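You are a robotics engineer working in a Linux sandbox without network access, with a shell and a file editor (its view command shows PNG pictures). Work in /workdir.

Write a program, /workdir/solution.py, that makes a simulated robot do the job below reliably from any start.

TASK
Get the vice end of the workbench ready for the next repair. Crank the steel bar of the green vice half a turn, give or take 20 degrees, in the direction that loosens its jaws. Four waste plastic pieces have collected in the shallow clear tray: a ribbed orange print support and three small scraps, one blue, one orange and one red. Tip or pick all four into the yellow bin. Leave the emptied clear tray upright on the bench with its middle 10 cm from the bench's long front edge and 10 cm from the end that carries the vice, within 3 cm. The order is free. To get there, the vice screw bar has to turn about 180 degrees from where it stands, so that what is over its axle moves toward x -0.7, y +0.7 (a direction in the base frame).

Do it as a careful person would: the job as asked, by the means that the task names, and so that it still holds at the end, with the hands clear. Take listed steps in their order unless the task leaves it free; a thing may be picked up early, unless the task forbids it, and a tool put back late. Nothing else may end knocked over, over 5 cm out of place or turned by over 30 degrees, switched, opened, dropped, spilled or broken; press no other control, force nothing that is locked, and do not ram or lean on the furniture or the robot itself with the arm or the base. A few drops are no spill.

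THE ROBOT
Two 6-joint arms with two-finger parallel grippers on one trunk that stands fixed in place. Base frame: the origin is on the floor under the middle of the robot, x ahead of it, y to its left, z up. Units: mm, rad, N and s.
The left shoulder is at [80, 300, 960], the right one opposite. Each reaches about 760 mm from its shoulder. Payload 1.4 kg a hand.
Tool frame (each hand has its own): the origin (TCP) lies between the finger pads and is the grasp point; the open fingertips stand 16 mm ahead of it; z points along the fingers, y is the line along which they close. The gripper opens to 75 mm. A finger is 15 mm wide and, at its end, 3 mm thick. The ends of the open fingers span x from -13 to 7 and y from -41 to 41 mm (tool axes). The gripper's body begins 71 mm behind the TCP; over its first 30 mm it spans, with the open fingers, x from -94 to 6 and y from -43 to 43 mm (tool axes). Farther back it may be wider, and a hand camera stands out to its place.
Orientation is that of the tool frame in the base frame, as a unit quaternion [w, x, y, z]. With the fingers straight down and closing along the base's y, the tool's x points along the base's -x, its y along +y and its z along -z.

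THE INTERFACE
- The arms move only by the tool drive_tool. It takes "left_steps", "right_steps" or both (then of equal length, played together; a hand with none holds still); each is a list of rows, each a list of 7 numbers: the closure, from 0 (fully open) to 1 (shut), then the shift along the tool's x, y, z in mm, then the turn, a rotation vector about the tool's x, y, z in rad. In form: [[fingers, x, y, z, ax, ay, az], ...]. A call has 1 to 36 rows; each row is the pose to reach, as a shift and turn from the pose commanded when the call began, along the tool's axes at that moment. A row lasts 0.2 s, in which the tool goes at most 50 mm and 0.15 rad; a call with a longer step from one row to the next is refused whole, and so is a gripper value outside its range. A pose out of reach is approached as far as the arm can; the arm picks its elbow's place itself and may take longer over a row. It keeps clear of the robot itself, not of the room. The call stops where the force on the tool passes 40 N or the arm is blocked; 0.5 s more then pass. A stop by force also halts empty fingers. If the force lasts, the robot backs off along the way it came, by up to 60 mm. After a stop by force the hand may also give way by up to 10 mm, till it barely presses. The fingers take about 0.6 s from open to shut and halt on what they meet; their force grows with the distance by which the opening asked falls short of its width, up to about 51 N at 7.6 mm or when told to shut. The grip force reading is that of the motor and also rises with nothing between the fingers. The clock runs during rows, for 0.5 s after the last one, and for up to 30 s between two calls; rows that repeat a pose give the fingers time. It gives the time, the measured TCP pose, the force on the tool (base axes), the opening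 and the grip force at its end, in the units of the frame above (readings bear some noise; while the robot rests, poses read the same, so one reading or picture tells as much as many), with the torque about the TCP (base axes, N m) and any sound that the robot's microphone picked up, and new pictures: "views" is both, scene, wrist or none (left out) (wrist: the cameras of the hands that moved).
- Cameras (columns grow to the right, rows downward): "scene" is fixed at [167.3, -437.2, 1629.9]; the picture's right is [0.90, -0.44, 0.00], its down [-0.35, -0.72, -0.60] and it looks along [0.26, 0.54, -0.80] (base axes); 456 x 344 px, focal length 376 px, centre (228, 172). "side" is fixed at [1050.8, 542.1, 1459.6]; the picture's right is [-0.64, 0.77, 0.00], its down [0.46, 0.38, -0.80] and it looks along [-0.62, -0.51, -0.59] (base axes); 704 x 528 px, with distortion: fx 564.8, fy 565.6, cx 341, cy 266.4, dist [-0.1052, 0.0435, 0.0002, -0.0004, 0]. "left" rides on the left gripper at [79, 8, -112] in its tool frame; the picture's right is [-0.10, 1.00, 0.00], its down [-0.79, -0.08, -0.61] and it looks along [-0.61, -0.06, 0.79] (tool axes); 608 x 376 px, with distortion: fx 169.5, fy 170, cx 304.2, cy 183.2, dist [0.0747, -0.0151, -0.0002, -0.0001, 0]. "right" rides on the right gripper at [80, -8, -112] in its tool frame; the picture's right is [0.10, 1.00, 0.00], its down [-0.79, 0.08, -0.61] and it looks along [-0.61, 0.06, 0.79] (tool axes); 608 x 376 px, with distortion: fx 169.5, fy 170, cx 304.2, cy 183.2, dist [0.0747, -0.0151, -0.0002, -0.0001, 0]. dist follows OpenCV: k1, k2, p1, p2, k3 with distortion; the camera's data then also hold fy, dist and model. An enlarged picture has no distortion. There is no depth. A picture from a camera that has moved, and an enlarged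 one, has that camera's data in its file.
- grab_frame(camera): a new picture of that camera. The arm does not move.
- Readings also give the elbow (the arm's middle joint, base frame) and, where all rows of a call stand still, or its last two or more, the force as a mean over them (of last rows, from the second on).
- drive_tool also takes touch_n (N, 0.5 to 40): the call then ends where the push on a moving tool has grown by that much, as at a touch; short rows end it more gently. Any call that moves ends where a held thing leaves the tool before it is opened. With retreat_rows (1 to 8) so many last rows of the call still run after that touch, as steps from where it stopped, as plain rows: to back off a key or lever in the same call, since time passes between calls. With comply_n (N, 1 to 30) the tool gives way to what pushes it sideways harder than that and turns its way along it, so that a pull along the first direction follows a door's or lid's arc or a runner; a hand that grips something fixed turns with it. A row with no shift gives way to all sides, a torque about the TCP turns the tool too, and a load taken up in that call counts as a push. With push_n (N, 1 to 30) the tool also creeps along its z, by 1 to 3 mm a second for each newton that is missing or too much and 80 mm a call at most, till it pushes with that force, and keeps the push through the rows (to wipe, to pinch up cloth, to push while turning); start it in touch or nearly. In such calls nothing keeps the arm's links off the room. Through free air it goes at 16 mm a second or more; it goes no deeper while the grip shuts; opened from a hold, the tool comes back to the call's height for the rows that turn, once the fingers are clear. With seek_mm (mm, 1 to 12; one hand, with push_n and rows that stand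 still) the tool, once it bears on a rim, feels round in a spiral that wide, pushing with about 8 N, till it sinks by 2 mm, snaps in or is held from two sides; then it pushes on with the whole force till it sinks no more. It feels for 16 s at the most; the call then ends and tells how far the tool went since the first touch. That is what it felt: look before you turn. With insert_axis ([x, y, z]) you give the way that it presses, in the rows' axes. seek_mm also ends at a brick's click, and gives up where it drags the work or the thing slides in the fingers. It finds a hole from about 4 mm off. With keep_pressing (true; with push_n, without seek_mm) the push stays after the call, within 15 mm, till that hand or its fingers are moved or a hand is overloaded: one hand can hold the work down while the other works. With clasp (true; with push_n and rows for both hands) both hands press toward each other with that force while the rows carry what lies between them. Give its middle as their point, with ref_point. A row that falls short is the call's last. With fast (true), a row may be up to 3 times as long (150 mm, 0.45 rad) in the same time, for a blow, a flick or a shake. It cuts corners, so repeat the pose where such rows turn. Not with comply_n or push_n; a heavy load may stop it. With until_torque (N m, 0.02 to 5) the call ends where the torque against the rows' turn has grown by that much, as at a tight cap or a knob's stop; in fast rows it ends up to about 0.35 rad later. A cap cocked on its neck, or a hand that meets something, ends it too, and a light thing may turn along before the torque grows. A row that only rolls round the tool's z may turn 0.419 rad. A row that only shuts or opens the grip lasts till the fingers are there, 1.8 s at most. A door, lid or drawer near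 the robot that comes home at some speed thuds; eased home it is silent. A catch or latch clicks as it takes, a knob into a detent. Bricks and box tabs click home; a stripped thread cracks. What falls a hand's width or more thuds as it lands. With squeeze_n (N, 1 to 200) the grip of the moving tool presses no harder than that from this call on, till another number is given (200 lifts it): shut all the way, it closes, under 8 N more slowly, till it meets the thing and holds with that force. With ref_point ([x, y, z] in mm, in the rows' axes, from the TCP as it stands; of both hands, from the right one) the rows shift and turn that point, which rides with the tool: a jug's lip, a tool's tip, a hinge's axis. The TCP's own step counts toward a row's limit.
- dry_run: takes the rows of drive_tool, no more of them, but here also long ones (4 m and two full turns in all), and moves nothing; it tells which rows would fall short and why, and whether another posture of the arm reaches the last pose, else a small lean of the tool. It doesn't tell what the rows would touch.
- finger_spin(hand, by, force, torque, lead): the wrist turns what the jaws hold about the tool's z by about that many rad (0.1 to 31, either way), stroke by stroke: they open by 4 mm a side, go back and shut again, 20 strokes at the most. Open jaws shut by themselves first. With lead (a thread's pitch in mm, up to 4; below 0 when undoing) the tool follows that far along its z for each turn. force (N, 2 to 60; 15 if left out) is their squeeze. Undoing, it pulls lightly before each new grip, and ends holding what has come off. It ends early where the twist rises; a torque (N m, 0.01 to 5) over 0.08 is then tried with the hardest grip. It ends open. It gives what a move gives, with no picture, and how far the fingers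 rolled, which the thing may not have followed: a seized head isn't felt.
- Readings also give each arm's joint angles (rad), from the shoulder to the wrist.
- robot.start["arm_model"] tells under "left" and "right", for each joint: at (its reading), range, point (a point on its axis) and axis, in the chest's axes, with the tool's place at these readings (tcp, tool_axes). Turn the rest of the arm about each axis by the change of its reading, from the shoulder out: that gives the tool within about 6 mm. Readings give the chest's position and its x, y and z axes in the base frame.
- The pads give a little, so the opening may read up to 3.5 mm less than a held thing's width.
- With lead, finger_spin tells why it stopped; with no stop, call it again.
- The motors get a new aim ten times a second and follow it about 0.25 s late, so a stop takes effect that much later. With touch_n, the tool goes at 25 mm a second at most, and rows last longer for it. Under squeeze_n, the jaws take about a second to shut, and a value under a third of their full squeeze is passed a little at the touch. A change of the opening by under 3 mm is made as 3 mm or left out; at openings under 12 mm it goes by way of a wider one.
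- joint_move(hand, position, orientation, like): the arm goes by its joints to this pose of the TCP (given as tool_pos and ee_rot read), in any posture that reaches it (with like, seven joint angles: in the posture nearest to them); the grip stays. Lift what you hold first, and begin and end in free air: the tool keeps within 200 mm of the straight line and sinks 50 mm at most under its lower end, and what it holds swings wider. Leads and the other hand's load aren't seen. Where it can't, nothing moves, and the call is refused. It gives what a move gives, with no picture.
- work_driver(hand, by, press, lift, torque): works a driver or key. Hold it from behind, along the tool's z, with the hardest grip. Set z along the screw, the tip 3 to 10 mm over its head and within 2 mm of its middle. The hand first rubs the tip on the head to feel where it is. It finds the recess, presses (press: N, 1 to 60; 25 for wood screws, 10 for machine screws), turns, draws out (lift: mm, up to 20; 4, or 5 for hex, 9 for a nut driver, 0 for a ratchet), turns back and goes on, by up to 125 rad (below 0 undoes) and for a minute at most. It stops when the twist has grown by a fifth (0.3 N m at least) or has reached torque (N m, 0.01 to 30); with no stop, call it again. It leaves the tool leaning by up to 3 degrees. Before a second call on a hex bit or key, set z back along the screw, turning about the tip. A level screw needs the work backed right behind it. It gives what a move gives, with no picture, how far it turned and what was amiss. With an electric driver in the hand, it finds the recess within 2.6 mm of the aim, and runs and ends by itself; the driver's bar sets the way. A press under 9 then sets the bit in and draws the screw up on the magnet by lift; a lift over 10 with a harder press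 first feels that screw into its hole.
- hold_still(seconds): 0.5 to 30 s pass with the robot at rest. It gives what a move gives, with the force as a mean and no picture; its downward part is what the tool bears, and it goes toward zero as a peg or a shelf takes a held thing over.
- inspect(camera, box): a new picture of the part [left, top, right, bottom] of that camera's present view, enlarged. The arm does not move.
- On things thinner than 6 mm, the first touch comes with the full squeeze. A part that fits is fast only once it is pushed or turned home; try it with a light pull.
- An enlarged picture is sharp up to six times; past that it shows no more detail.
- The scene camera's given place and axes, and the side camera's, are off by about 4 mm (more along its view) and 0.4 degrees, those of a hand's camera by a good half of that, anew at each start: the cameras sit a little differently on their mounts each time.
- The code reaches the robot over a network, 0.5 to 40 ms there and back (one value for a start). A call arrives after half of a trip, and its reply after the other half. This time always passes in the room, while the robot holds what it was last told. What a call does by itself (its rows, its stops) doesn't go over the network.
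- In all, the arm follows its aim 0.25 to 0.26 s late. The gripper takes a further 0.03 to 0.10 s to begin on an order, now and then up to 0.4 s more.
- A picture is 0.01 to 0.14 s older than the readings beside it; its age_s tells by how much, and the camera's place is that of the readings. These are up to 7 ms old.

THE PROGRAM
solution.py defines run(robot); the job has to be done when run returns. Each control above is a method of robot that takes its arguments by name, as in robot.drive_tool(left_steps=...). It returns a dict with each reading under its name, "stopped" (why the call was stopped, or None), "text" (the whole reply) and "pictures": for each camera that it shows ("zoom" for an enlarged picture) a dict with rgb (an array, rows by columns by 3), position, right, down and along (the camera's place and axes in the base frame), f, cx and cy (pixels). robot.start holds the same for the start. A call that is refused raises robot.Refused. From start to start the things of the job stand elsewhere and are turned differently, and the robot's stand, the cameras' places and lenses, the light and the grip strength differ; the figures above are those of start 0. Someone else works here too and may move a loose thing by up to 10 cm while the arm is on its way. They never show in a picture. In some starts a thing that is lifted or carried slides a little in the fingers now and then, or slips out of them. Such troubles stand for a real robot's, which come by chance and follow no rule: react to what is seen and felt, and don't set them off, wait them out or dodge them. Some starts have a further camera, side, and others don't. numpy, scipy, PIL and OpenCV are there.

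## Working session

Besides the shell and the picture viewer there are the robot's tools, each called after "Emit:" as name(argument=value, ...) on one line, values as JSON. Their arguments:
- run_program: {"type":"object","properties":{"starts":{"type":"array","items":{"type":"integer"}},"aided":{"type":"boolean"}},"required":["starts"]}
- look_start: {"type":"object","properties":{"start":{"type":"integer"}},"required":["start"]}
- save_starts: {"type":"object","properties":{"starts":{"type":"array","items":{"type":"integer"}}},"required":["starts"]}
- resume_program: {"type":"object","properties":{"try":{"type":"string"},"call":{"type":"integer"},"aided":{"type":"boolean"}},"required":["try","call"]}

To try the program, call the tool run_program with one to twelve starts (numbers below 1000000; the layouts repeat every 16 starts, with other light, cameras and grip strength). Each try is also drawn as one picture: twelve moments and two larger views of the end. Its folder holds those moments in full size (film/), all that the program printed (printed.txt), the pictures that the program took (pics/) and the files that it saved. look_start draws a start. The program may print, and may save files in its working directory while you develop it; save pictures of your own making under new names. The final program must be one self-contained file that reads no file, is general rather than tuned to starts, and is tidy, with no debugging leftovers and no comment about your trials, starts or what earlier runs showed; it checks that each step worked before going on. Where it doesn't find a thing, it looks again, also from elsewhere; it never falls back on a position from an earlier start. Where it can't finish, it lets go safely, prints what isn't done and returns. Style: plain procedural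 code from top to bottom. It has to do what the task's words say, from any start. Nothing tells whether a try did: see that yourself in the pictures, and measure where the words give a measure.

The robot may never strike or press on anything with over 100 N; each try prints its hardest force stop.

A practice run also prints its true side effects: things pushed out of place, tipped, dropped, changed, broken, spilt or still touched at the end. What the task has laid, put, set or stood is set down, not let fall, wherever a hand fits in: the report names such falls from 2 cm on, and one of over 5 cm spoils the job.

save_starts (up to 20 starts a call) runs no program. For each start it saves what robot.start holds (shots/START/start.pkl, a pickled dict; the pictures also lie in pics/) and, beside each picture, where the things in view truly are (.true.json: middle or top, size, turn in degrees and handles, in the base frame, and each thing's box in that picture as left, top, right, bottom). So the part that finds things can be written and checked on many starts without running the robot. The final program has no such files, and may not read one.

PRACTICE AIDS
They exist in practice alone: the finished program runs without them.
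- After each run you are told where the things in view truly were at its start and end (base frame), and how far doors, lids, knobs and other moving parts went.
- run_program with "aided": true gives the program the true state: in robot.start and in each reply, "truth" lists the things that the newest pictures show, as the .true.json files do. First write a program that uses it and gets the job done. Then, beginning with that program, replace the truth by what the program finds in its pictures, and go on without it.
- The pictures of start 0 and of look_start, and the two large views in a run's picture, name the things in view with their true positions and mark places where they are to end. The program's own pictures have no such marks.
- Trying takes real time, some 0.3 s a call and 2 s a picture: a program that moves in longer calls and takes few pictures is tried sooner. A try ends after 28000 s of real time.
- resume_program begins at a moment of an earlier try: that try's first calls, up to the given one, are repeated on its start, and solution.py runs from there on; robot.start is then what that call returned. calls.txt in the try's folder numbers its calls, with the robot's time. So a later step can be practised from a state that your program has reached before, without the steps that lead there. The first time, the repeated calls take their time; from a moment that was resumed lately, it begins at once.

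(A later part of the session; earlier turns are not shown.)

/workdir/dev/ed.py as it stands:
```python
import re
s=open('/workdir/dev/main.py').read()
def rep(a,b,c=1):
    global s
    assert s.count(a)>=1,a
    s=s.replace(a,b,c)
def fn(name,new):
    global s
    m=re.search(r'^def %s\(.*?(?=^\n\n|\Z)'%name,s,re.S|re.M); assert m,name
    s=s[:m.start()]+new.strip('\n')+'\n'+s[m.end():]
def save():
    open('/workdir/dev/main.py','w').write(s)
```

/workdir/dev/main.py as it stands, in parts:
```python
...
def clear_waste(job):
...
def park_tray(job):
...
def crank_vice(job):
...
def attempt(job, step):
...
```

Emit:
run_program(starts=[92,93,94,95,97,98,99,100,102,103,112,117])

```text
start 92: the program ran to its end; ended at 231 s after 150 calls; force stops 0; side effects: none; picture: runs/022_start92/film.png
truly, at the start (base frame, mm): vice screw bar middle [527.0, -124.0, 896.0], turned to -0.0 degrees (shut 0.0, open 200.0); failed print scrap middle [521.0, 111.0, 860.0], turned 135.0 degrees; parts bin middle [563.0, 363.0, 912.0], turned -93.0 degrees; failed print scrap middle [479.0, 153.0, 860.0], turned 135.0 degrees; snapped print support middle [449.0, 124.0, 862.0], turned 135.0 degrees; failed print scrap middle [490.0, 80.0, 860.0], turned 135.0 degrees; clear parts tray middle [484.0, 117.0, 862.0], turned 135.0 degrees; workbench top [983.0, 516.0, 850.0], turned 135.0 degrees; bench light switch middle [388.0, 305.0, 780.0], turned to 12.0 degrees (shut -12.0, open 12.0); vice jaw middle [580.0, -71.0, 920.0], slid to -0.0 (shut 0.0, open 80.0); failed print scrap middle [782.0, -240.0, 860.0], turned -150.0 degrees; printed gear middle [707.0, 247.0, 854.0], turned 135.0 degrees; scrap tray middle [806.0, -240.0, 870.0],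 turned 135.0 degrees; felt applicator middle [693.0, 156.0, 872.0], turned 145.0 degrees
truly, at the end (base frame, mm): vice screw bar middle [525.0, -126.0, 896.0], turned to 182.2 degrees (shut 0.0, open 200.0); failed print scrap middle [602.0, 370.0, 860.0], turned -173.0 degrees; parts bin middle [563.0, 363.0, 912.0], turned -93.0 degrees; failed print scrap middle [532.0, 362.0, 872.0], turned -166.0 degrees; snapped print support middle [571.0, 331.0, 863.0], turned -151.0 degrees; failed print scrap middle [535.0, 366.0, 860.0], turned -165.0 degrees; clear parts tray middle [420.0, 217.0, 862.0], turned 134.0 degrees; workbench top [983.0, 516.0, 850.0], turned 135.0 degrees; bench light switch middle [388.0, 305.0, 780.0], turned to 12.0 degrees (shut -12.0, open 12.0); vice jaw middle [577.0, -73.0, 920.0], slid to 3.0 (shut 0.0, open 80.0)
truly, parts that move: vice screw bar turns from 0 (shut) to 200 (open) degrees: -0 at the start, -0 to 182.2 on the way, 182.2 at the end; bench light switch turns from -12 (shut) to 12 (open) degrees: 12 at the start, 12 to 12 on the way, 12 at the end; vice jaw slides from 0 (shut) to 80 (open) mm: -0 at the start, -0 to 3 on the way, 3 at the end; bath dial turns from 0 (shut) to 120 (open) degrees: 0 at the start, 0 to 0 on the way, 0 at the end; spray bottle trigger turns from 0 (shut) to 20 (open) degrees: -0 at the start, -0 to -0 on the way, -0 at the end

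start 93: the simulator could not run this start; take another

start 94: the program ran to its end; ended at 244 s after 153 calls; force stops 0; side effects: none; picture: runs/022_start94/film.png
truly, at the start (base frame, mm): vice screw bar middle [562.0, -159.0, 896.0], turned to -0.0 degrees (shut 0.0, open 200.0); failed print scrap middle [556.0, 76.0, 860.0], turned 135.0 degrees; parts bin middle [576.0, 296.0, 912.0], turned -126.0 degrees; failed print scrap middle [514.0, 118.0, 860.0], turned 135.0 degrees; snapped print support middle [484.0, 88.0, 862.0], turned 135.0 degrees; failed print scrap middle [525.0, 45.0, 860.0], turned 135.0 degrees; clear parts tray middle [520.0, 81.0, 862.0], turned 135.0 degrees; bench light switch middle [423.0, 270.0, 780.0], turned to 12.0 degrees (shut -12.0, open 12.0); vice jaw middle [615.0, -106.0, 920.0], slid to -0.0 (shut 0.0, open 80.0); printed gear middle [742.0, 212.0, 854.0], turned 135.0 degrees; scrap tray middle [841.0, -276.0, 870.0], turned 135.0 degrees
truly, at the end (base frame, mm): vice screw bar middle [560.0, -161.0, 896.0], turned to 180.3 degrees (shut 0.0, open 200.0); failed print scrap middle [567.0, 250.0, 861.0], turned -173.0 degrees; parts bin middle [576.0, 296.0, 912.0], turned -126.0 degrees; failed print scrap middle [578.0, 272.0, 860.0], turned -139.0 degrees; snapped print support middle [575.0, 294.0, 862.0], turned -178.0 degrees; failed print scrap middle [661.0, 294.0, 863.0], turned -177.0 degrees; clear parts tray middle [453.0, 181.0, 862.0], turned 136.0 degrees; bench light switch middle [423.0, 270.0, 780.0], turned to 12.0 degrees (shut -12.0, open 12.0); vice jaw middle [613.0, -108.0, 920.0], slid to 3.0 (shut 0.0, open 80.0)
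truly, parts that move: vice screw bar turns from 0 (shut) to 200 (open) degrees: -0 at the start, -0 to 180.3 on the way, 180.3 at the end; bench light switch turns from -12 (shut) to 12 (open) degrees: 12 at the start, 12 to 12 on the way, 12 at the end; vice jaw slides from 0 (shut) to 80 (open) mm: -0 at the start, -0 to 3 on the way, 3 at the end; spray bottle trigger turns from 0 (shut) to 20 (open) degrees: -0 at the start, -0 to -0 on the way, -0 at the end; bath dial turns from 0 (shut) to 120 (open) degrees: 0 at the start, 0 to 0 on the way, 0 at the end

start 95: the simulator could not run this start; take another

start 97: the program ran to its end; ended at 240 s after 150 calls; force stops 0; side effects: none; picture: runs/022_start97/film.png
truly, at the start (base frame, mm): vice screw bar middle [491.0, -159.0, 896.0], turned to -0.0 degrees (shut 0.0, open 200.0); failed print scrap middle [486.0, 76.0, 860.0], turned 135.0 degrees; parts bin middle [561.0, 343.0, 912.0], turned -75.0 degrees; failed print scrap middle [443.0, 118.0, 860.0], turned 135.0 degrees; snapped print support middle [414.0, 88.0, 862.0], turned 135.0 degrees; failed print scrap middle [455.0, 45.0, 860.0], turned 135.0 degrees; clear parts tray middle [449.0, 81.0, 862.0], turned 135.0 degrees; bench light switch middle [352.0, 270.0, 780.0], turned to 12.0 degrees (shut -12.0, open 12.0); vice jaw middle [544.0, -106.0, 920.0], slid to -0.0 (shut 0.0, open 80.0); failed print scrap middle [747.0, -276.0, 860.0], turned -150.0 degrees; scrap tray middle [771.0, -276.0, 870.0], turned 135.0 degrees; printed gear middle [672.0, 212.0, 854.0], turned 135.0 degrees; felt applicator middle [658.0, 120.0, 872.0], turned 145.0 degrees; spray bottle middle [785.0, -148.0,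 985.0], turned -135.0 degrees; small bolt middle [752.0, 299.0, 854.0], turned -25.0 degrees
truly, at the end (base frame, mm): vice screw bar middle [489.0, -161.0, 896.0], turned to 181.0 degrees (shut 0.0, open 200.0); failed print scrap middle [551.0, 333.0, 860.0], turned -174.0 degrees; parts bin middle [561.0, 343.0, 912.0], turned -75.0 degrees; failed print scrap middle [472.0, 323.0, 860.0], turned -1.0 degrees; snapped print support middle [495.0, 366.0, 863.0], turned -45.0 degrees; failed print scrap middle [597.0, 345.0, 860.0], turned 54.0 degrees; clear parts tray middle [383.0, 183.0, 862.0], turned 135.0 degrees; bench light switch middle [352.0, 270.0, 780.0], turned to 12.0 degrees (shut -12.0, open 12.0); vice jaw middle [542.0, -109.0, 920.0], slid to 3.0 (shut 0.0, open 80.0)
truly, parts that move: vice screw bar turns from 0 (shut) to 200 (open) degrees: -0 at the start, -0 to 181 on the way, 181 at the end; bench light switch turns from -12 (shut) to 12 (open) degrees: 12 at the start, 12 to 12 on the way, 12 at the end; vice jaw slides from 0 (shut) to 80 (open) mm: -0 at the start, -0 to 3 on the way, 3 at the end; bath dial turns from 0 (shut) to 120 (open) degrees: 0 at the start, 0 to 0 on the way, 0 at the end; spray bottle trigger turns from 0 (shut) to 20 (open) degrees: -0 at the start, -0 to -0 on the way, -0 at the end

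start 98: the program ran to its end; ended at 248 s after 153 calls; force stops 0; side effects: none; picture: runs/022_start98/film.png
truly, at the start (base frame, mm): vice screw bar middle [527.0, -265.0, 896.0], turned to -0.0 degrees (shut 0.0, open 200.0); failed print scrap middle [521.0, -30.0, 860.0], turned 135.0 degrees; parts bin middle [629.0, 272.0, 912.0], turned 34.0 degrees; failed print scrap middle [479.0, 12.0, 860.0], turned 135.0 degrees; snapped print support middle [449.0, -18.0, 862.0], turned 135.0 degrees; failed print scrap middle [490.0, -62.0, 860.0], turned 135.0 degrees; clear parts tray middle [484.0, -25.0, 862.0], turned 135.0 degrees; bench light switch middle [388.0, 164.0, 780.0], turned to 12.0 degrees (shut -12.0, open 12.0); vice jaw middle [580.0, -212.0, 920.0], slid to -0.0 (shut 0.0, open 80.0); printed gear middle [707.0, 106.0, 854.0], turned 135.0 degrees; small bolt middle [788.0, 193.0, 854.0], turned -25.0 degrees; felt applicator middle [693.0, 14.0, 872.0], turned 145.0 degrees; scrap tray middle [806.0, -382.0, 870.0], turned 135.0 degrees; spray bottle middle [820.0, -255.0, 985.0], turned -135.0 degrees
truly, at the end (base frame, mm): vice screw bar middle [525.0, -267.0, 896.0], turned to 180.0 degrees (shut 0.0, open 200.0); failed print scrap middle [657.0, 247.0, 873.0], turned -159.0 degrees; parts bin middle [629.0, 272.0, 912.0], turned 34.0 degrees; failed print scrap middle [691.0, 276.0, 862.0], turned 63.0 degrees; snapped print support middle [661.0, 241.0, 862.0], turned -69.0 degrees; failed print scrap middle [643.0, 275.0, 860.0], turned -148.0 degrees; clear parts tray middle [422.0, 74.0, 862.0], turned 135.0 degrees; bench light switch middle [388.0, 164.0, 780.0], turned to 12.0 degrees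 (shut -12.0, open 12.0); vice jaw middle [577.0, -215.0, 920.0], slid to 3.0 (shut 0.0, open 80.0)
truly, parts that move: vice screw bar turns from 0 (shut) to 200 (open) degrees: -0 at the start, -0 to 180 on the way, 180 at the end; bench light switch turns from -12 (shut) to 12 (open) degrees: 12 at the start, 12 to 12 on the way, 12 at the end; vice jaw slides from 0 (shut) to 80 (open) mm: -0 at the start, -0 to 3 on the way, 3 at the end; spray bottle trigger turns from 0 (shut) to 20 (open) degrees: -0 at the start, -0 to -0 on the way, -0 at the end; bath dial turns from 0 (shut) to 120 (open) degrees: 0 at the start, 0 to 0 on the way, 0 at the end

start 99: the program ran to its end; ended at 248 s after 153 calls; force stops 0; side effects: none; picture: runs/022_start99/film.png
truly, at the start (base frame, mm): vice screw bar middle [527.0, -195.0, 896.0], turned to -0.0 degrees (shut 0.0, open 200.0); failed print scrap middle [521.0, 40.0, 860.0], turned 135.0 degrees; parts bin middle [588.0, 327.0, 912.0], turned 147.0 degrees; failed print scrap middle [479.0, 83.0, 860.0], turned 135.0 degrees; snapped print support middle [449.0, 53.0, 862.0], turned 135.0 degrees; failed print scrap middle [490.0, 9.0, 860.0], turned 135.0 degrees; clear parts tray middle [484.0, 46.0, 862.0], turned 135.0 degrees; workbench top [983.0, 445.0, 850.0], turned 135.0 degrees; bench light switch middle [388.0, 235.0, 780.0], turned to 12.0 degrees (shut -12.0, open 12.0); vice jaw middle [580.0, -142.0, 920.0], slid to -0.0 (shut 0.0, open 80.0); failed print scrap middle [782.0, -311.0, 860.0], turned -150.0 degrees; scrap tray middle [806.0, -311.0, 870.0], turned 135.0 degrees; printed gear middle [707.0, 177.0, 854.0], turned 135.0 degrees; spray bottle middle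 [820.0, -184.0, 985.0], turned -135.0 degrees; felt applicator middle [693.0, 85.0, 872.0], turned 145.0 degrees
truly, at the end (base frame, mm): vice screw bar middle [525.0, -197.0, 896.0], turned to 180.0 degrees (shut 0.0, open 200.0); failed print scrap middle [657.0, 338.0, 861.0], turned -143.0 degrees; parts bin middle [588.0, 327.0, 912.0], turned 146.0 degrees; failed print scrap middle [595.0, 308.0, 860.0], turned 68.0 degrees; snapped print support middle [610.0, 339.0, 863.0], turned 132.0 degrees; failed print scrap middle [571.0, 312.0, 860.0], turned 139.0 degrees; clear parts tray middle [420.0, 145.0, 862.0], turned 135.0 degrees; workbench top [983.0, 445.0, 850.0], turned 135.0 degrees; bench light switch middle [388.0, 235.0, 780.0], turned to 12.0 degrees (shut -12.0, open 12.0); vice jaw middle [577.0, -144.0, 920.0], slid to 3.0 (shut 0.0, open 80.0)
truly, parts that move: vice screw bar turns from 0 (shut) to 200 (open) degrees: -0 at the start, -0 to 180 on the way, 180 at the end; bench light switch turns from -12 (shut) to 12 (open) degrees: 12 at the start, 12 to 12 on the way, 12 at the end; vice jaw slides from 0 (shut) to 80 (open) mm: -0 at the start, -0 to 3 on the way, 3 at the end; bath dial turns from 0 (shut) to 120 (open) degrees: 0 at the start, 0 to 0 on the way, 0 at the end; spray bottle trigger turns from 0 (shut) to 20 (open) degrees: -0 at the start, -0 to -0 on the way, -0 at the end

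start 100: the program ran to its end; ended at 242 s after 151 calls; force stops 0; side effects: none; picture: runs/022_start100/film.png
truly, at the start (base frame, mm): vice screw bar middle [491.0, -159.0, 896.0], turned to -0.0 degrees (shut 0.0, open 200.0); failed print scrap middle [486.0, 76.0, 860.0], turned 135.0 degrees; parts bin middle [556.0, 362.0, 912.0], turned 141.0 degrees; failed print scrap middle [443.0, 118.0, 860.0], turned 135.0 degrees; snapped print support middle [414.0, 88.0, 862.0], turned 135.0 degrees; failed print scrap middle [455.0, 45.0, 860.0], turned 135.0 degrees; clear parts tray middle [449.0, 81.0, 862.0], turned 135.0 degrees; workbench top [948.0, 481.0, 850.0], turned 135.0 degrees; bench light switch middle [352.0, 270.0, 780.0], turned to 12.0 degrees (shut -12.0, open 12.0); vice jaw middle [544.0, -106.0, 920.0], slid to -0.0 (shut 0.0, open 80.0); scrap tray middle [771.0, -276.0, 870.0], turned 135.0 degrees; printed gear middle [672.0, 212.0, 854.0], turned 135.0 degrees; felt applicator middle [658.0, 120.0, 872.0], turned 145.0 degrees; spray bottle middle [785.0, -148.0, 985.0], turned -135.0 degrees; small bolt middle [752.0, 299.0, 854.0], turned -25.0 degrees
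truly, at the end (base frame, mm): vice screw bar middle [489.0, -161.0, 896.0], turned to 181.1 degrees (shut 0.0, open 200.0); failed print scrap middle [600.0, 417.0, 860.0], turned 61.0 degrees; parts bin middle [556.0, 362.0, 912.0], turned 141.0 degrees; failed print scrap middle [593.0, 372.0, 862.0], turned -161.0 degrees; snapped print support middle [559.0, 424.0, 862.0], turned -35.0 degrees; failed print scrap middle [593.0, 445.0, 860.0], turned 159.0 degrees; clear parts tray middle [388.0, 187.0, 862.0], turned 135.0 degrees; workbench top [948.0, 481.0, 850.0], turned 135.0 degrees; bench light switch middle [352.0, 270.0, 780.0], turned to 12.0 degrees (shut -12.0, open 12.0); vice jaw middle [542.0, -109.0, 920.0], slid to 3.0 (shut 0.0, open 80.0)
truly, parts that move: vice screw bar turns from 0 (shut) to 200 (open) degrees: -0 at the start, -0 to 181.1 on the way, 181.1 at the end; bench light switch turns from -12 (shut) to 12 (open) degrees: 12 at the start, 12 to 12 on the way, 12 at the end; vice jaw slides from 0 (shut) to 80 (open) mm: -0 at the start, -0 to 3 on the way, 3 at the end; bath dial turns from 0 (shut) to 120 (open) degrees: 0 at the start, 0 to 0 on the way, 0 at the end; spray bottle trigger turns from 0 (shut) to 20 (open) degrees: -0 at the start, -0 to -0 on the way, -0 at the end

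start 102: the program ran to its end; ended at 268 s after 168 calls; force stops 0; side effects: none; picture: runs/022_start102/film.png
truly, at the start (base frame, mm): vice screw bar middle [527.0, -265.0, 896.0], turned to -0.0 degrees (shut 0.0, open 200.0); failed print scrap middle [521.0, -30.0, 860.0], turned 135.0 degrees; parts bin middle [571.0, 234.0, 912.0], turned -2.0 degrees; failed print scrap middle [479.0, 12.0, 860.0], turned 135.0 degrees; snapped print support middle [449.0, -18.0, 862.0], turned 135.0 degrees; failed print scrap middle [490.0, -62.0, 860.0], turned 135.0 degrees; clear parts tray middle [484.0, -25.0, 862.0], turned 135.0 degrees; workbench top [983.0, 375.0, 850.0], turned 135.0 degrees; bench light switch middle [388.0, 164.0, 780.0], turned to 12.0 degrees (shut -12.0, open 12.0); vice jaw middle [580.0, -212.0, 920.0], slid to -0.0 (shut 0.0, open 80.0); printed gear middle [707.0, 106.0, 854.0], turned 135.0 degrees; failed print scrap middle [782.0, -382.0, 860.0], turned -150.0 degrees; small bolt middle [788.0, 193.0, 854.0], turned -25.0 degrees; felt applicator middle [693.0, 14.0, 872.0], turned 145.0 degrees; scrap tray middle [806.0, -382.0, 870.0], turned 135.0 degrees; spray bottle middle [820.0, -255.0, 985.0], turned -135.0 degrees
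truly, at the end (base frame, mm): vice screw bar middle [525.0, -267.0, 896.0], turned to 180.9 degrees (shut 0.0, open 200.0); failed print scrap middle [580.0, 208.0, 860.0], turned 175.0 degrees; parts bin middle [571.0, 234.0, 912.0], turned -2.0 degrees; failed print scrap middle [537.0, 286.0, 860.0], turned -2.0 degrees; snapped print support middle [588.0, 253.0, 862.0], turned 173.0 degrees; failed print scrap middle [625.0, 256.0, 860.0], turned 159.0 degrees; clear parts tray middle [423.0, 75.0, 862.0], turned 134.0 degrees; workbench top [983.0, 375.0, 850.0], turned 135.0 degrees; vice jaw middle [577.0, -215.0, 920.0], slid to 3.0 (shut 0.0, open 80.0); bench light switch middle [388.0, 164.0, 780.0], turned to 12.0 degrees (shut -12.0, open 12.0)
truly, parts that move: vice screw bar turns from 0 (shut) to 200 (open) degrees: -0 at the start, -0 to 180.9 on the way, 180.9 at the end; bench light switch turns from -12 (shut) to 12 (open) degrees: 12 at the start, 12 to 12 on the way, 12 at the end; vice jaw slides from 0 (shut) to 80 (open) mm: -0 at the start, -0 to 3 on the way, 3 at the end; bath dial turns from 0 (shut) to 120 (open) degrees: 0 at the start, 0 to 0 on the way, 0 at the end; spray bottle trigger turns from 0 (shut) to 20 (open) degrees: -0 at the start, -0 to -0 on the way, -0 at the end

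start 103: the program ran to its end; ended at 274 s after 170 calls; force stops 0; side effects: none; picture: runs/022_start103/film.png
truly, at the start (base frame, mm): vice screw bar middle [527.0, -265.0, 896.0], turned to -0.0 degrees (shut 0.0, open 200.0); failed print scrap middle [521.0, -30.0, 860.0], turned 135.0 degrees; parts bin middle [549.0, 196.0, 912.0], turned -95.0 degrees; failed print scrap middle [479.0, 12.0, 860.0], turned 135.0 degrees; snapped print support middle [449.0, -18.0, 862.0], turned 135.0 degrees; failed print scrap middle [490.0, -62.0, 860.0], turned 135.0 degrees; clear parts tray middle [484.0, -25.0, 862.0], turned 135.0 degrees; workbench top [983.0, 375.0, 850.0], turned 135.0 degrees; bench light switch middle [388.0, 164.0, 780.0], turned to 12.0 degrees (shut -12.0, open 12.0); vice jaw middle [580.0, -212.0, 920.0], slid to -0.0 (shut 0.0, open 80.0); failed print scrap middle [782.0, -382.0, 860.0], turned -150.0 degrees; scrap tray middle [806.0, -382.0, 870.0], turned 135.0 degrees; spray bottle middle [820.0, -255.0, 985.0], turned -135.0 degrees; felt applicator middle [693.0, 14.0, 872.0], turned 145.0 degrees; printed gear middle [707.0, 106.0, 854.0], turned 135.0 degrees
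truly, at the end (base frame, mm): vice screw bar middle [525.0, -267.0, 896.0], turned to 180.0 degrees (shut 0.0, open 200.0); failed print scrap middle [521.0, 197.0, 864.0], turned 30.0 degrees; parts bin middle [549.0, 196.0, 912.0], turned -95.0 degrees; failed print scrap middle [522.0, 198.0, 880.0], turned 167.0 degrees; snapped print support middle [572.0, 179.0, 862.0], turned -119.0 degrees; failed print scrap middle [485.0, 207.0, 864.0], turned 35.0 degrees; clear parts tray middle [420.0, 65.0, 862.0], turned 166.0 degrees; workbench top [983.0, 375.0, 850.0], turned 135.0 degrees; vice jaw middle [577.0, -215.0, 920.0], slid to 3.0 (shut 0.0, open 80.0); bench light switch middle [388.0, 164.0, 780.0], turned to 12.0 degrees (shut -12.0, open 12.0)
truly, parts that move: vice screw bar turns from 0 (shut) to 200 (open) degrees: -0 at the start, -0 to 180 on the way, 180 at the end; bench light switch turns from -12 (shut) to 12 (open) degrees: 12 at the start, 12 to 12 on the way, 12 at the end; vice jaw slides from 0 (shut) to 80 (open) mm: -0 at the start, -0 to 3 on the way, 3 at the end; bath dial turns from 0 (shut) to 120 (open) degrees: 0 at the start, 0 to 0 on the way, 0 at the end; spray bottle trigger turns from 0 (shut) to 20 (open) degrees: -0 at the start, -0 to -0 on the way, -0 at the end

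start 112: the program ran to its end; ended at 261 s after 170 calls; force stops 0; side effects: none; picture: runs/022_start112/film.png
truly, at the start (base frame, mm): vice screw bar middle [527.0, -195.0, 896.0], turned to -0.0 degrees (shut 0.0, open 200.0); failed print scrap middle [521.0, 40.0, 860.0], turned 135.0 degrees; parts bin middle [640.0, 303.0, 912.0], turned -50.0 degrees; failed print scrap middle [479.0, 83.0, 860.0], turned 135.0 degrees; snapped print support middle [449.0, 53.0, 862.0], turned 135.0 degrees; failed print scrap middle [490.0, 9.0, 860.0], turned 135.0 degrees; clear parts tray middle [484.0, 46.0, 862.0], turned 135.0 degrees; workbench top [983.0, 445.0, 850.0], turned 135.0 degrees; bench light switch middle [388.0, 235.0, 780.0], turned to 12.0 degrees (shut -12.0, open 12.0); vice jaw middle [580.0, -142.0, 920.0], slid to -0.0 (shut 0.0, open 80.0); printed gear middle [707.0, 177.0, 854.0], turned 135.0 degrees; felt applicator middle [693.0, 85.0, 872.0], turned 145.0 degrees; failed print scrap middle [782.0, -311.0, 860.0], turned -150.0 degrees; small bolt middle [788.0, 263.0, 854.0], turned -25.0 degrees; scrap tray middle [806.0, -311.0, 870.0], turned 135.0 degrees; spray bottle middle [820.0, -184.0, 985.0], turned -135.0 degrees
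truly, at the end (base frame, mm): vice screw bar middle [525.0, -197.0, 896.0], turned to 181.6 degrees (shut 0.0, open 200.0); failed print scrap middle [627.0, 272.0, 860.0], turned -46.0 degrees; parts bin middle [640.0, 303.0, 912.0], turned -50.0 degrees; failed print scrap middle [674.0, 257.0, 860.0], turned -110.0 degrees; snapped print support middle [611.0, 250.0, 863.0], turned 111.0 degrees; failed print scrap middle [655.0, 285.0, 860.0], turned -17.0 degrees; clear parts tray middle [422.0, 143.0, 862.0], turned 134.0 degrees; workbench top [983.0, 445.0, 850.0], turned 135.0 degrees; bench light switch middle [388.0, 235.0, 780.0], turned to 12.0 degrees (shut -12.0, open 12.0); vice jaw middle [577.0, -144.0, 920.0], slid to 3.0 (shut 0.0, open 80.0)
truly, parts that move: vice screw bar turns from 0 (shut) to 200 (open) degrees: -0 at the start, -0 to 181.6 on the way, 181.6 at the end; bench light switch turns from -12 (shut) to 12 (open) degrees: 12 at the start, 12 to 12 on the way, 12 at the end; vice jaw slides from 0 (shut) to 80 (open) mm: -0 at the start, -0 to 3 on the way, 3 at the end; bath dial turns from 0 (shut) to 120 (open) degrees: 0 at the start, 0 to 0 on the way, 0 at the end; spray bottle trigger turns from 0 (shut) to 20 (open) degrees: -0 at the start, -0 to -0 on the way, -0 at the end

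start 117: the program ran to its end; ended at 242 s after 158 calls; force stops 0; side effects: none; picture: runs/022_start117/film.png
truly, at the start (base frame, mm): vice screw bar middle [562.0, -159.0, 896.0], turned to -0.0 degrees (shut 0.0, open 200.0); failed print scrap middle [556.0, 76.0, 860.0], turned 135.0 degrees; parts bin middle [617.0, 333.0, 912.0], turned -7.0 degrees; failed print scrap middle [514.0, 118.0, 860.0], turned 135.0 degrees; snapped print support middle [484.0, 88.0, 862.0], turned 135.0 degrees; failed print scrap middle [525.0, 45.0, 860.0], turned 135.0 degrees; clear parts tray middle [520.0, 81.0, 862.0], turned 135.0 degrees; workbench top [1018.0, 481.0, 850.0], turned 135.0 degrees; bench light switch middle [423.0, 270.0, 780.0], turned to 12.0 degrees (shut -12.0, open 12.0); vice jaw middle [615.0, -106.0, 920.0], slid to -0.0 (shut 0.0, open 80.0); printed gear middle [742.0, 212.0, 854.0], turned 135.0 degrees; felt applicator middle [728.0, 120.0, 872.0], turned 145.0 degrees; small bolt middle [823.0, 299.0, 854.0], turned -25.0 degrees; failed print scrap middle [817.0, -276.0, 860.0], turned -150.0 degrees; scrap tray middle [841.0, -276.0, 870.0], turned 135.0 degrees
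truly, at the end (base frame, mm): vice screw bar middle [560.0, -161.0, 896.0], turned to 181.1 degrees (shut 0.0, open 200.0); failed print scrap middle [652.0, 320.0, 860.0], turned -179.0 degrees; parts bin middle [617.0, 333.0, 912.0], turned -7.0 degrees; failed print scrap middle [585.0, 369.0, 860.0], turned -160.0 degrees; snapped print support middle [630.0, 301.0, 862.0], turned 166.0 degrees; failed print scrap middle [664.0, 334.0, 864.0], turned -98.0 degrees; clear parts tray middle [457.0, 182.0, 862.0], turned 135.0 degrees; workbench top [1018.0, 481.0, 850.0], turned 135.0 degrees; bench light switch middle [423.0, 270.0, 780.0], turned to 12.0 degrees (shut -12.0, open 12.0); vice jaw middle [613.0, -109.0, 920.0], slid to 3.0 (shut 0.0, open 80.0)
truly, parts that move: vice screw bar turns from 0 (shut) to 200 (open) degrees: -0 at the start, -0 to 181.1 on the way, 181.1 at the end; bench light switch turns from -12 (shut) to 12 (open) degrees: 12 at the start, 12 to 12 on the way, 12 at the end; vice jaw slides from 0 (shut) to 80 (open) mm: -0 at the start, -0 to 3 on the way, 3 at the end; bath dial turns from 0 (shut) to 120 (open) degrees: 0 at the start, 0 to 0 on the way, 0 at the end; spray bottle trigger turns from 0 (shut) to 20 (open) degrees: -0 at the start, -0 to -0 on the way, -0 at the end
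```

```bash
cd /workdir && ls -d runs/022*; ls runs/022_start93 runs/022_start95 2>&1 | head; python dev/sm.py 022; free -m; df -h /workdir | tail -1
```

```text
runs/022_start100
runs/022_start102
runs/022_start103
runs/022_start112
runs/022_start117
runs/022_start92
runs/022_start93
runs/022_start94
runs/022_start95
runs/022_start97
runs/022_start98
runs/022_start99
runs/022_start93:
notes.txt
pics
printed.txt
solution.py

runs/022_start95:
notes.txt
pics
printed.txt
022_start100 T3(452,86,135) B3(561,370,140) 1 pT B5(555,364,141) y3 y3 bT -1 pT y3 y3 bT T13(462,92,137) -1 pT y3 y3 bT T18(468,98,136) -2 pT y3 y3 bT T25(475,102,135) 2 T27(392,194,135) bar0 bar1
022_start102 T3(481,-24,135) B3(570,237,-2) T4(474,-20,136) -1 pT y0 y0 bT T8(488,-23,136) T9(493,-30,136) 4 pT y0 y0 bT T13(488,-23,136) -2 pT y0 y0 bT -1 pT y0 y0 bT -1 T27(422,77,134) bar0 bar168 bar1
022_start103 T3(481,-29,134) B3(550,193,265) -1 pT y0 y0 bT T8(489,-27,136) T9(495,-31,135) 1 pT y0 y0 bT T14(492,-22,139) 1 pT y0 y0 bT 1 pT y0 y0 bT -2 T27(420,62,167) bar0 bar172 bar0
022_start112 T3(481,44,135) B3(637,304,311) -2 pT y0 y0 bT 0 pF T10(486,48,136) -2 pT B12(644,311,312) y0 y0 bT 2 pT y0 y0 bT -1 pT B22(638,308,311) y0 y0 bT -2 T29(418,141,135) bar0 bar1
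022_start117 T3(519,76,135) B3(616,330,353) T4(511,70,139) 1 pT y1 y1 bT T8(519,76,136) 1 pT y1 y1 bT 0 pT y1 y1 bT 1 pT y1 y1 bT T23(529,79,135) -0 T27(457,178,134) bar0 bar1
022_start92 T3(486,112,135) B3(566,361,267) T4(479,109,138) 2 pT y0 y0 bT T9(491,99,135) 3 pT y0 y0 bT T13(486,111,135) 1 pT y0 y0 bT T19(479,113,127) 2 pT y0 y0 bT T23(492,115,133) 1 T27(424,214,134) bar0 bar2
022_start93 T3(446,74,135) B3(568,340,216) T4(438,77,136) 0 pT y1 y0 bT T8(447,76,135) 2 pT y1 y0 bT T13(455,79,136) 1 pT y1 y0 bT T18(462,83,135) T19(454,85,136) 1 pT y1 y0 bT T23(461,83,135) 1 T27(382,174,135) bar0
022_start94 T3(525,77,135) B3(580,294,235) T4(517,71,136) 0 pT y1 y0 bT T8(530,80,137) T9(534,73,138) 1 pT y1 y0 bT T13(533,82,138) 1 pT y1 y0 bT T18(539,88,137) 2 pT y1 y0 bT 1 T27(459,180,136) bar0 bar0
022_start95 T3(480,47,135) B3(598,299,118) -1 pT y0 y0 bT -0 pT y0 y0 bT T13(488,50,136) -1 pT y0 y0 bT T18(494,54,134) 3 pT y0 y0 bT
022_start97 T3(450,81,135) B3(562,345,286) 2 pT y0 y0 bT -1 pT y0 y0 bT -3 pT y0 y0 bT T18(458,87,135) 0 pT y0 y0 bT 1 T27(387,185,135) bar0 bar1
022_start98 T3(481,-25,135) B3(630,274,33) 0 pT y0 y0 bT -2 pT y0 y0 bT T14(492,-26,135) 1 pT y0 y0 bT -2 pT y0 y0 bT T23(502,-20,135) -0 T27(420,74,134) bar0 bar0
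022_start99 T3(482,40,136) B3(586,324,507) 1 pT y0 y0 bT 1 pT y0 y0 bT T13(491,44,137) T14(484,46,139) 4 pT y0 y0 bT 1 pT y0 y0 bT T23(498,48,136) 1 T27(418,140,136) bar0 bar0
               total        used        free      shared  buff/cache   available
Mem:            3984         365        3354          13         489        3619
Swap:              0           0           0
/dev/vda        252G  4.3G   77G   6% /
```

```bash
cd /workdir && for s in 93 95; do tail -5 runs/022_start$s/notes.txt | cut -c1-200; cat runs/022_start$s/printed.txt; done; for d in runs/022*; do echo $d $(stat -c %y $d/notes.txt | cut -c12-19) $(stat -c %y $d/pics/$(ls $d/pics | head -1) | cut -c12-19); done
```

```text
  189.7 r 1 [ 432. -221.  986.] err [-3.6 -1.7  6.6] 0.8 F [0.2, 0.1, 1.3] op 34.9   
  pieces
LOOK 28 right [ -6.6 -10.3  -1.8   0.9   2.9  -0.8] {} {'bench': 1.0, 'vice': 0.71, 'bin': 0.92} bin [567.7 343.4 850.5 216. ] tray [382.2 173.7 850.5 134.7] 1.1s
find_bar -> (0.0, np.float64(0.312994299190385)) 0.1s
  196.0 r 1 [ 405. -154.  908.] err [ 0.3  3.2 -1.1] 1.1 F [0.5, -1.0, 2.8] op 34.9   
  pieces
LOOK 23 left [-2.5  2.6  1.8 -2.4 -0.6  1.4] {'tray': 0.97} {'bench': 1.0, 'vice': 0.79, 'bin': 0.96, 'tray': 0.83} bin [596.  297.4 851.5 117.8] tray [493.8  53.3 851.5 134.9] 0.2s
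set_fingers -> 33.4 0.0s
  155.8 l 1 [ 270.  300. 1040.] err [ 3.7 -1.1 -4.4] 0.4 F [2.6, -0.9, 1.5] op 33.4   
  158.1 l 1 [ 526.  298. 1064.] err [-6.3 -1.1  1. ] 0.3 F [-4.3, 0.0, -2.3] op 33.4   
runs/022_start100 00:55:06 00:00:00
runs/022_start102 00:55:09 00:00:00
runs/022_start103 00:55:35 00:00:00
runs/022_start112 00:55:01 00:00:00
runs/022_start117 00:55:03 00:00:00
runs/022_start92 00:54:41 00:00:00
runs/022_start93 00:43:31 00:00:00
runs/022_start94 00:54:23 00:00:00
runs/022_start95 00:43:05 00:00:00
runs/022_start97 00:56:08 00:00:00
runs/022_start98 00:56:13 00:00:00
runs/022_start99 00:56:16 00:00:00
```

```bash
cd /workdir/dev && python - <<'E'
import ed
r=ed.rep
r("BENCH_HEIGHT = 850.0\nHOVER = 45.0\n","BENCH_HEIGHT = 850.0                            # a first guess, which the fit refines\nHOVER = 45.0                                    # over a grip, for the last look\n")
r("FLOOR_THICKNESS = 4.0                           # of the tray and of the bin","FLOOR_THICKNESS = 4.0                           # of the tray")
r("def clear_waste(job):\n","def clear_waste(job):\n    \"\"\"Pick piece after piece into the bin, looking anew before each, till none is left.\"\"\"\n")
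r("def park_tray(job):\n","def park_tray(job):\n    \"\"\"Carry the empty tray to its place, and again if a look shows that it does not stand there.\"\"\"\n")
r("def crank_vice(job):\n","def crank_vice(job):\n    \"\"\"Swing the bar in the loosening direction till the camera shows it half a turn from where it stood.\"\"\"\n")
r("def attempt(job, step):\n","def attempt(job, step):\n    \"\"\"Run a step, and print what is not done if it has to give up.\"\"\"\n")
ed.save()
E
cd ..; cp dev/main.py dev/main_v5.py; cp dev/main.py solution.py; python -c "import solution"; awk 'length>120' solution.py | wc -l; grep -n "open(\|pickle\|print(\|truth" solution.py; tail -48 solution.py
```

```text
0
1055:        print(f'Not done ({step.__name__}): {trouble}')
1065:        print('Not done: the waste, the tray and the vice')
    for _ in range(5):
        rest = start + 180 - now
        if abs(rest) < 8:
            return
        first = (now + 20) % 180 - 20 if rest > 0 else (now - 20) % 180 + 20
        expected = now + crank_stroke(job, first, np.clip(first + rest + 3 * np.sign(rest), -20, 200))
        now = expected + (see_bar(job) - expected + 90) % 180 - 90
    if abs(start + 180 - now) > 16:
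        raise Trouble(f'the vice bar has turned {now - start:.0f} degrees, not 180')


# ---------------------------------------------------------------- the job

def withdraw_left(job):
    """Put a piece that is still held back into the tray, let go, and take the hand away from the bench."""
    if holds_piece(job):
        position = job['poses']['tray'][:3] + 22 * UP
        axes = leaned(job, 'left', position + HOVER * UP, aim(heading_to(job, 'left', position), 20))
        travel(job, 'left', position + HOVER * UP, axes)
        lower_to_touch(job, position, axes)
    set_fingers(job, 'left', 34)
    travel(job, 'left', REST['left'], aim(0, 20))


def withdraw_right(job):
    set_fingers(job, 'right', 36)
    move(job, 'right', REST['right'], aim(0, 20))


def attempt(job, step):
    """Run a step, and print what is not done if it has to give up."""
    try:
        step(job)
    except (Trouble, job['robot'].Refused) as trouble:
        print(f'Not done ({step.__name__}): {trouble}')
        return False
    return True


def run(robot):
    job = {'robot': robot, 'reply': robot.start, 'poses': {}, 'pieces': [], 'closure': {'left': 0.6, 'right': 0.5},
           'error': dict.fromkeys(('left', 'right'), (0.0, np.zeros(6)))}
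    move(job, 'left', np.array([280.0, 310.0, 980.0]), aim(0, 10))
    if not attempt(job, survey):
        print('Not done: the waste, the tray and the vice')
        return
    for step in (clear_waste, withdraw_left, park_tray, withdraw_left, crank_vice, withdraw_right):
        attempt(job, step)
```

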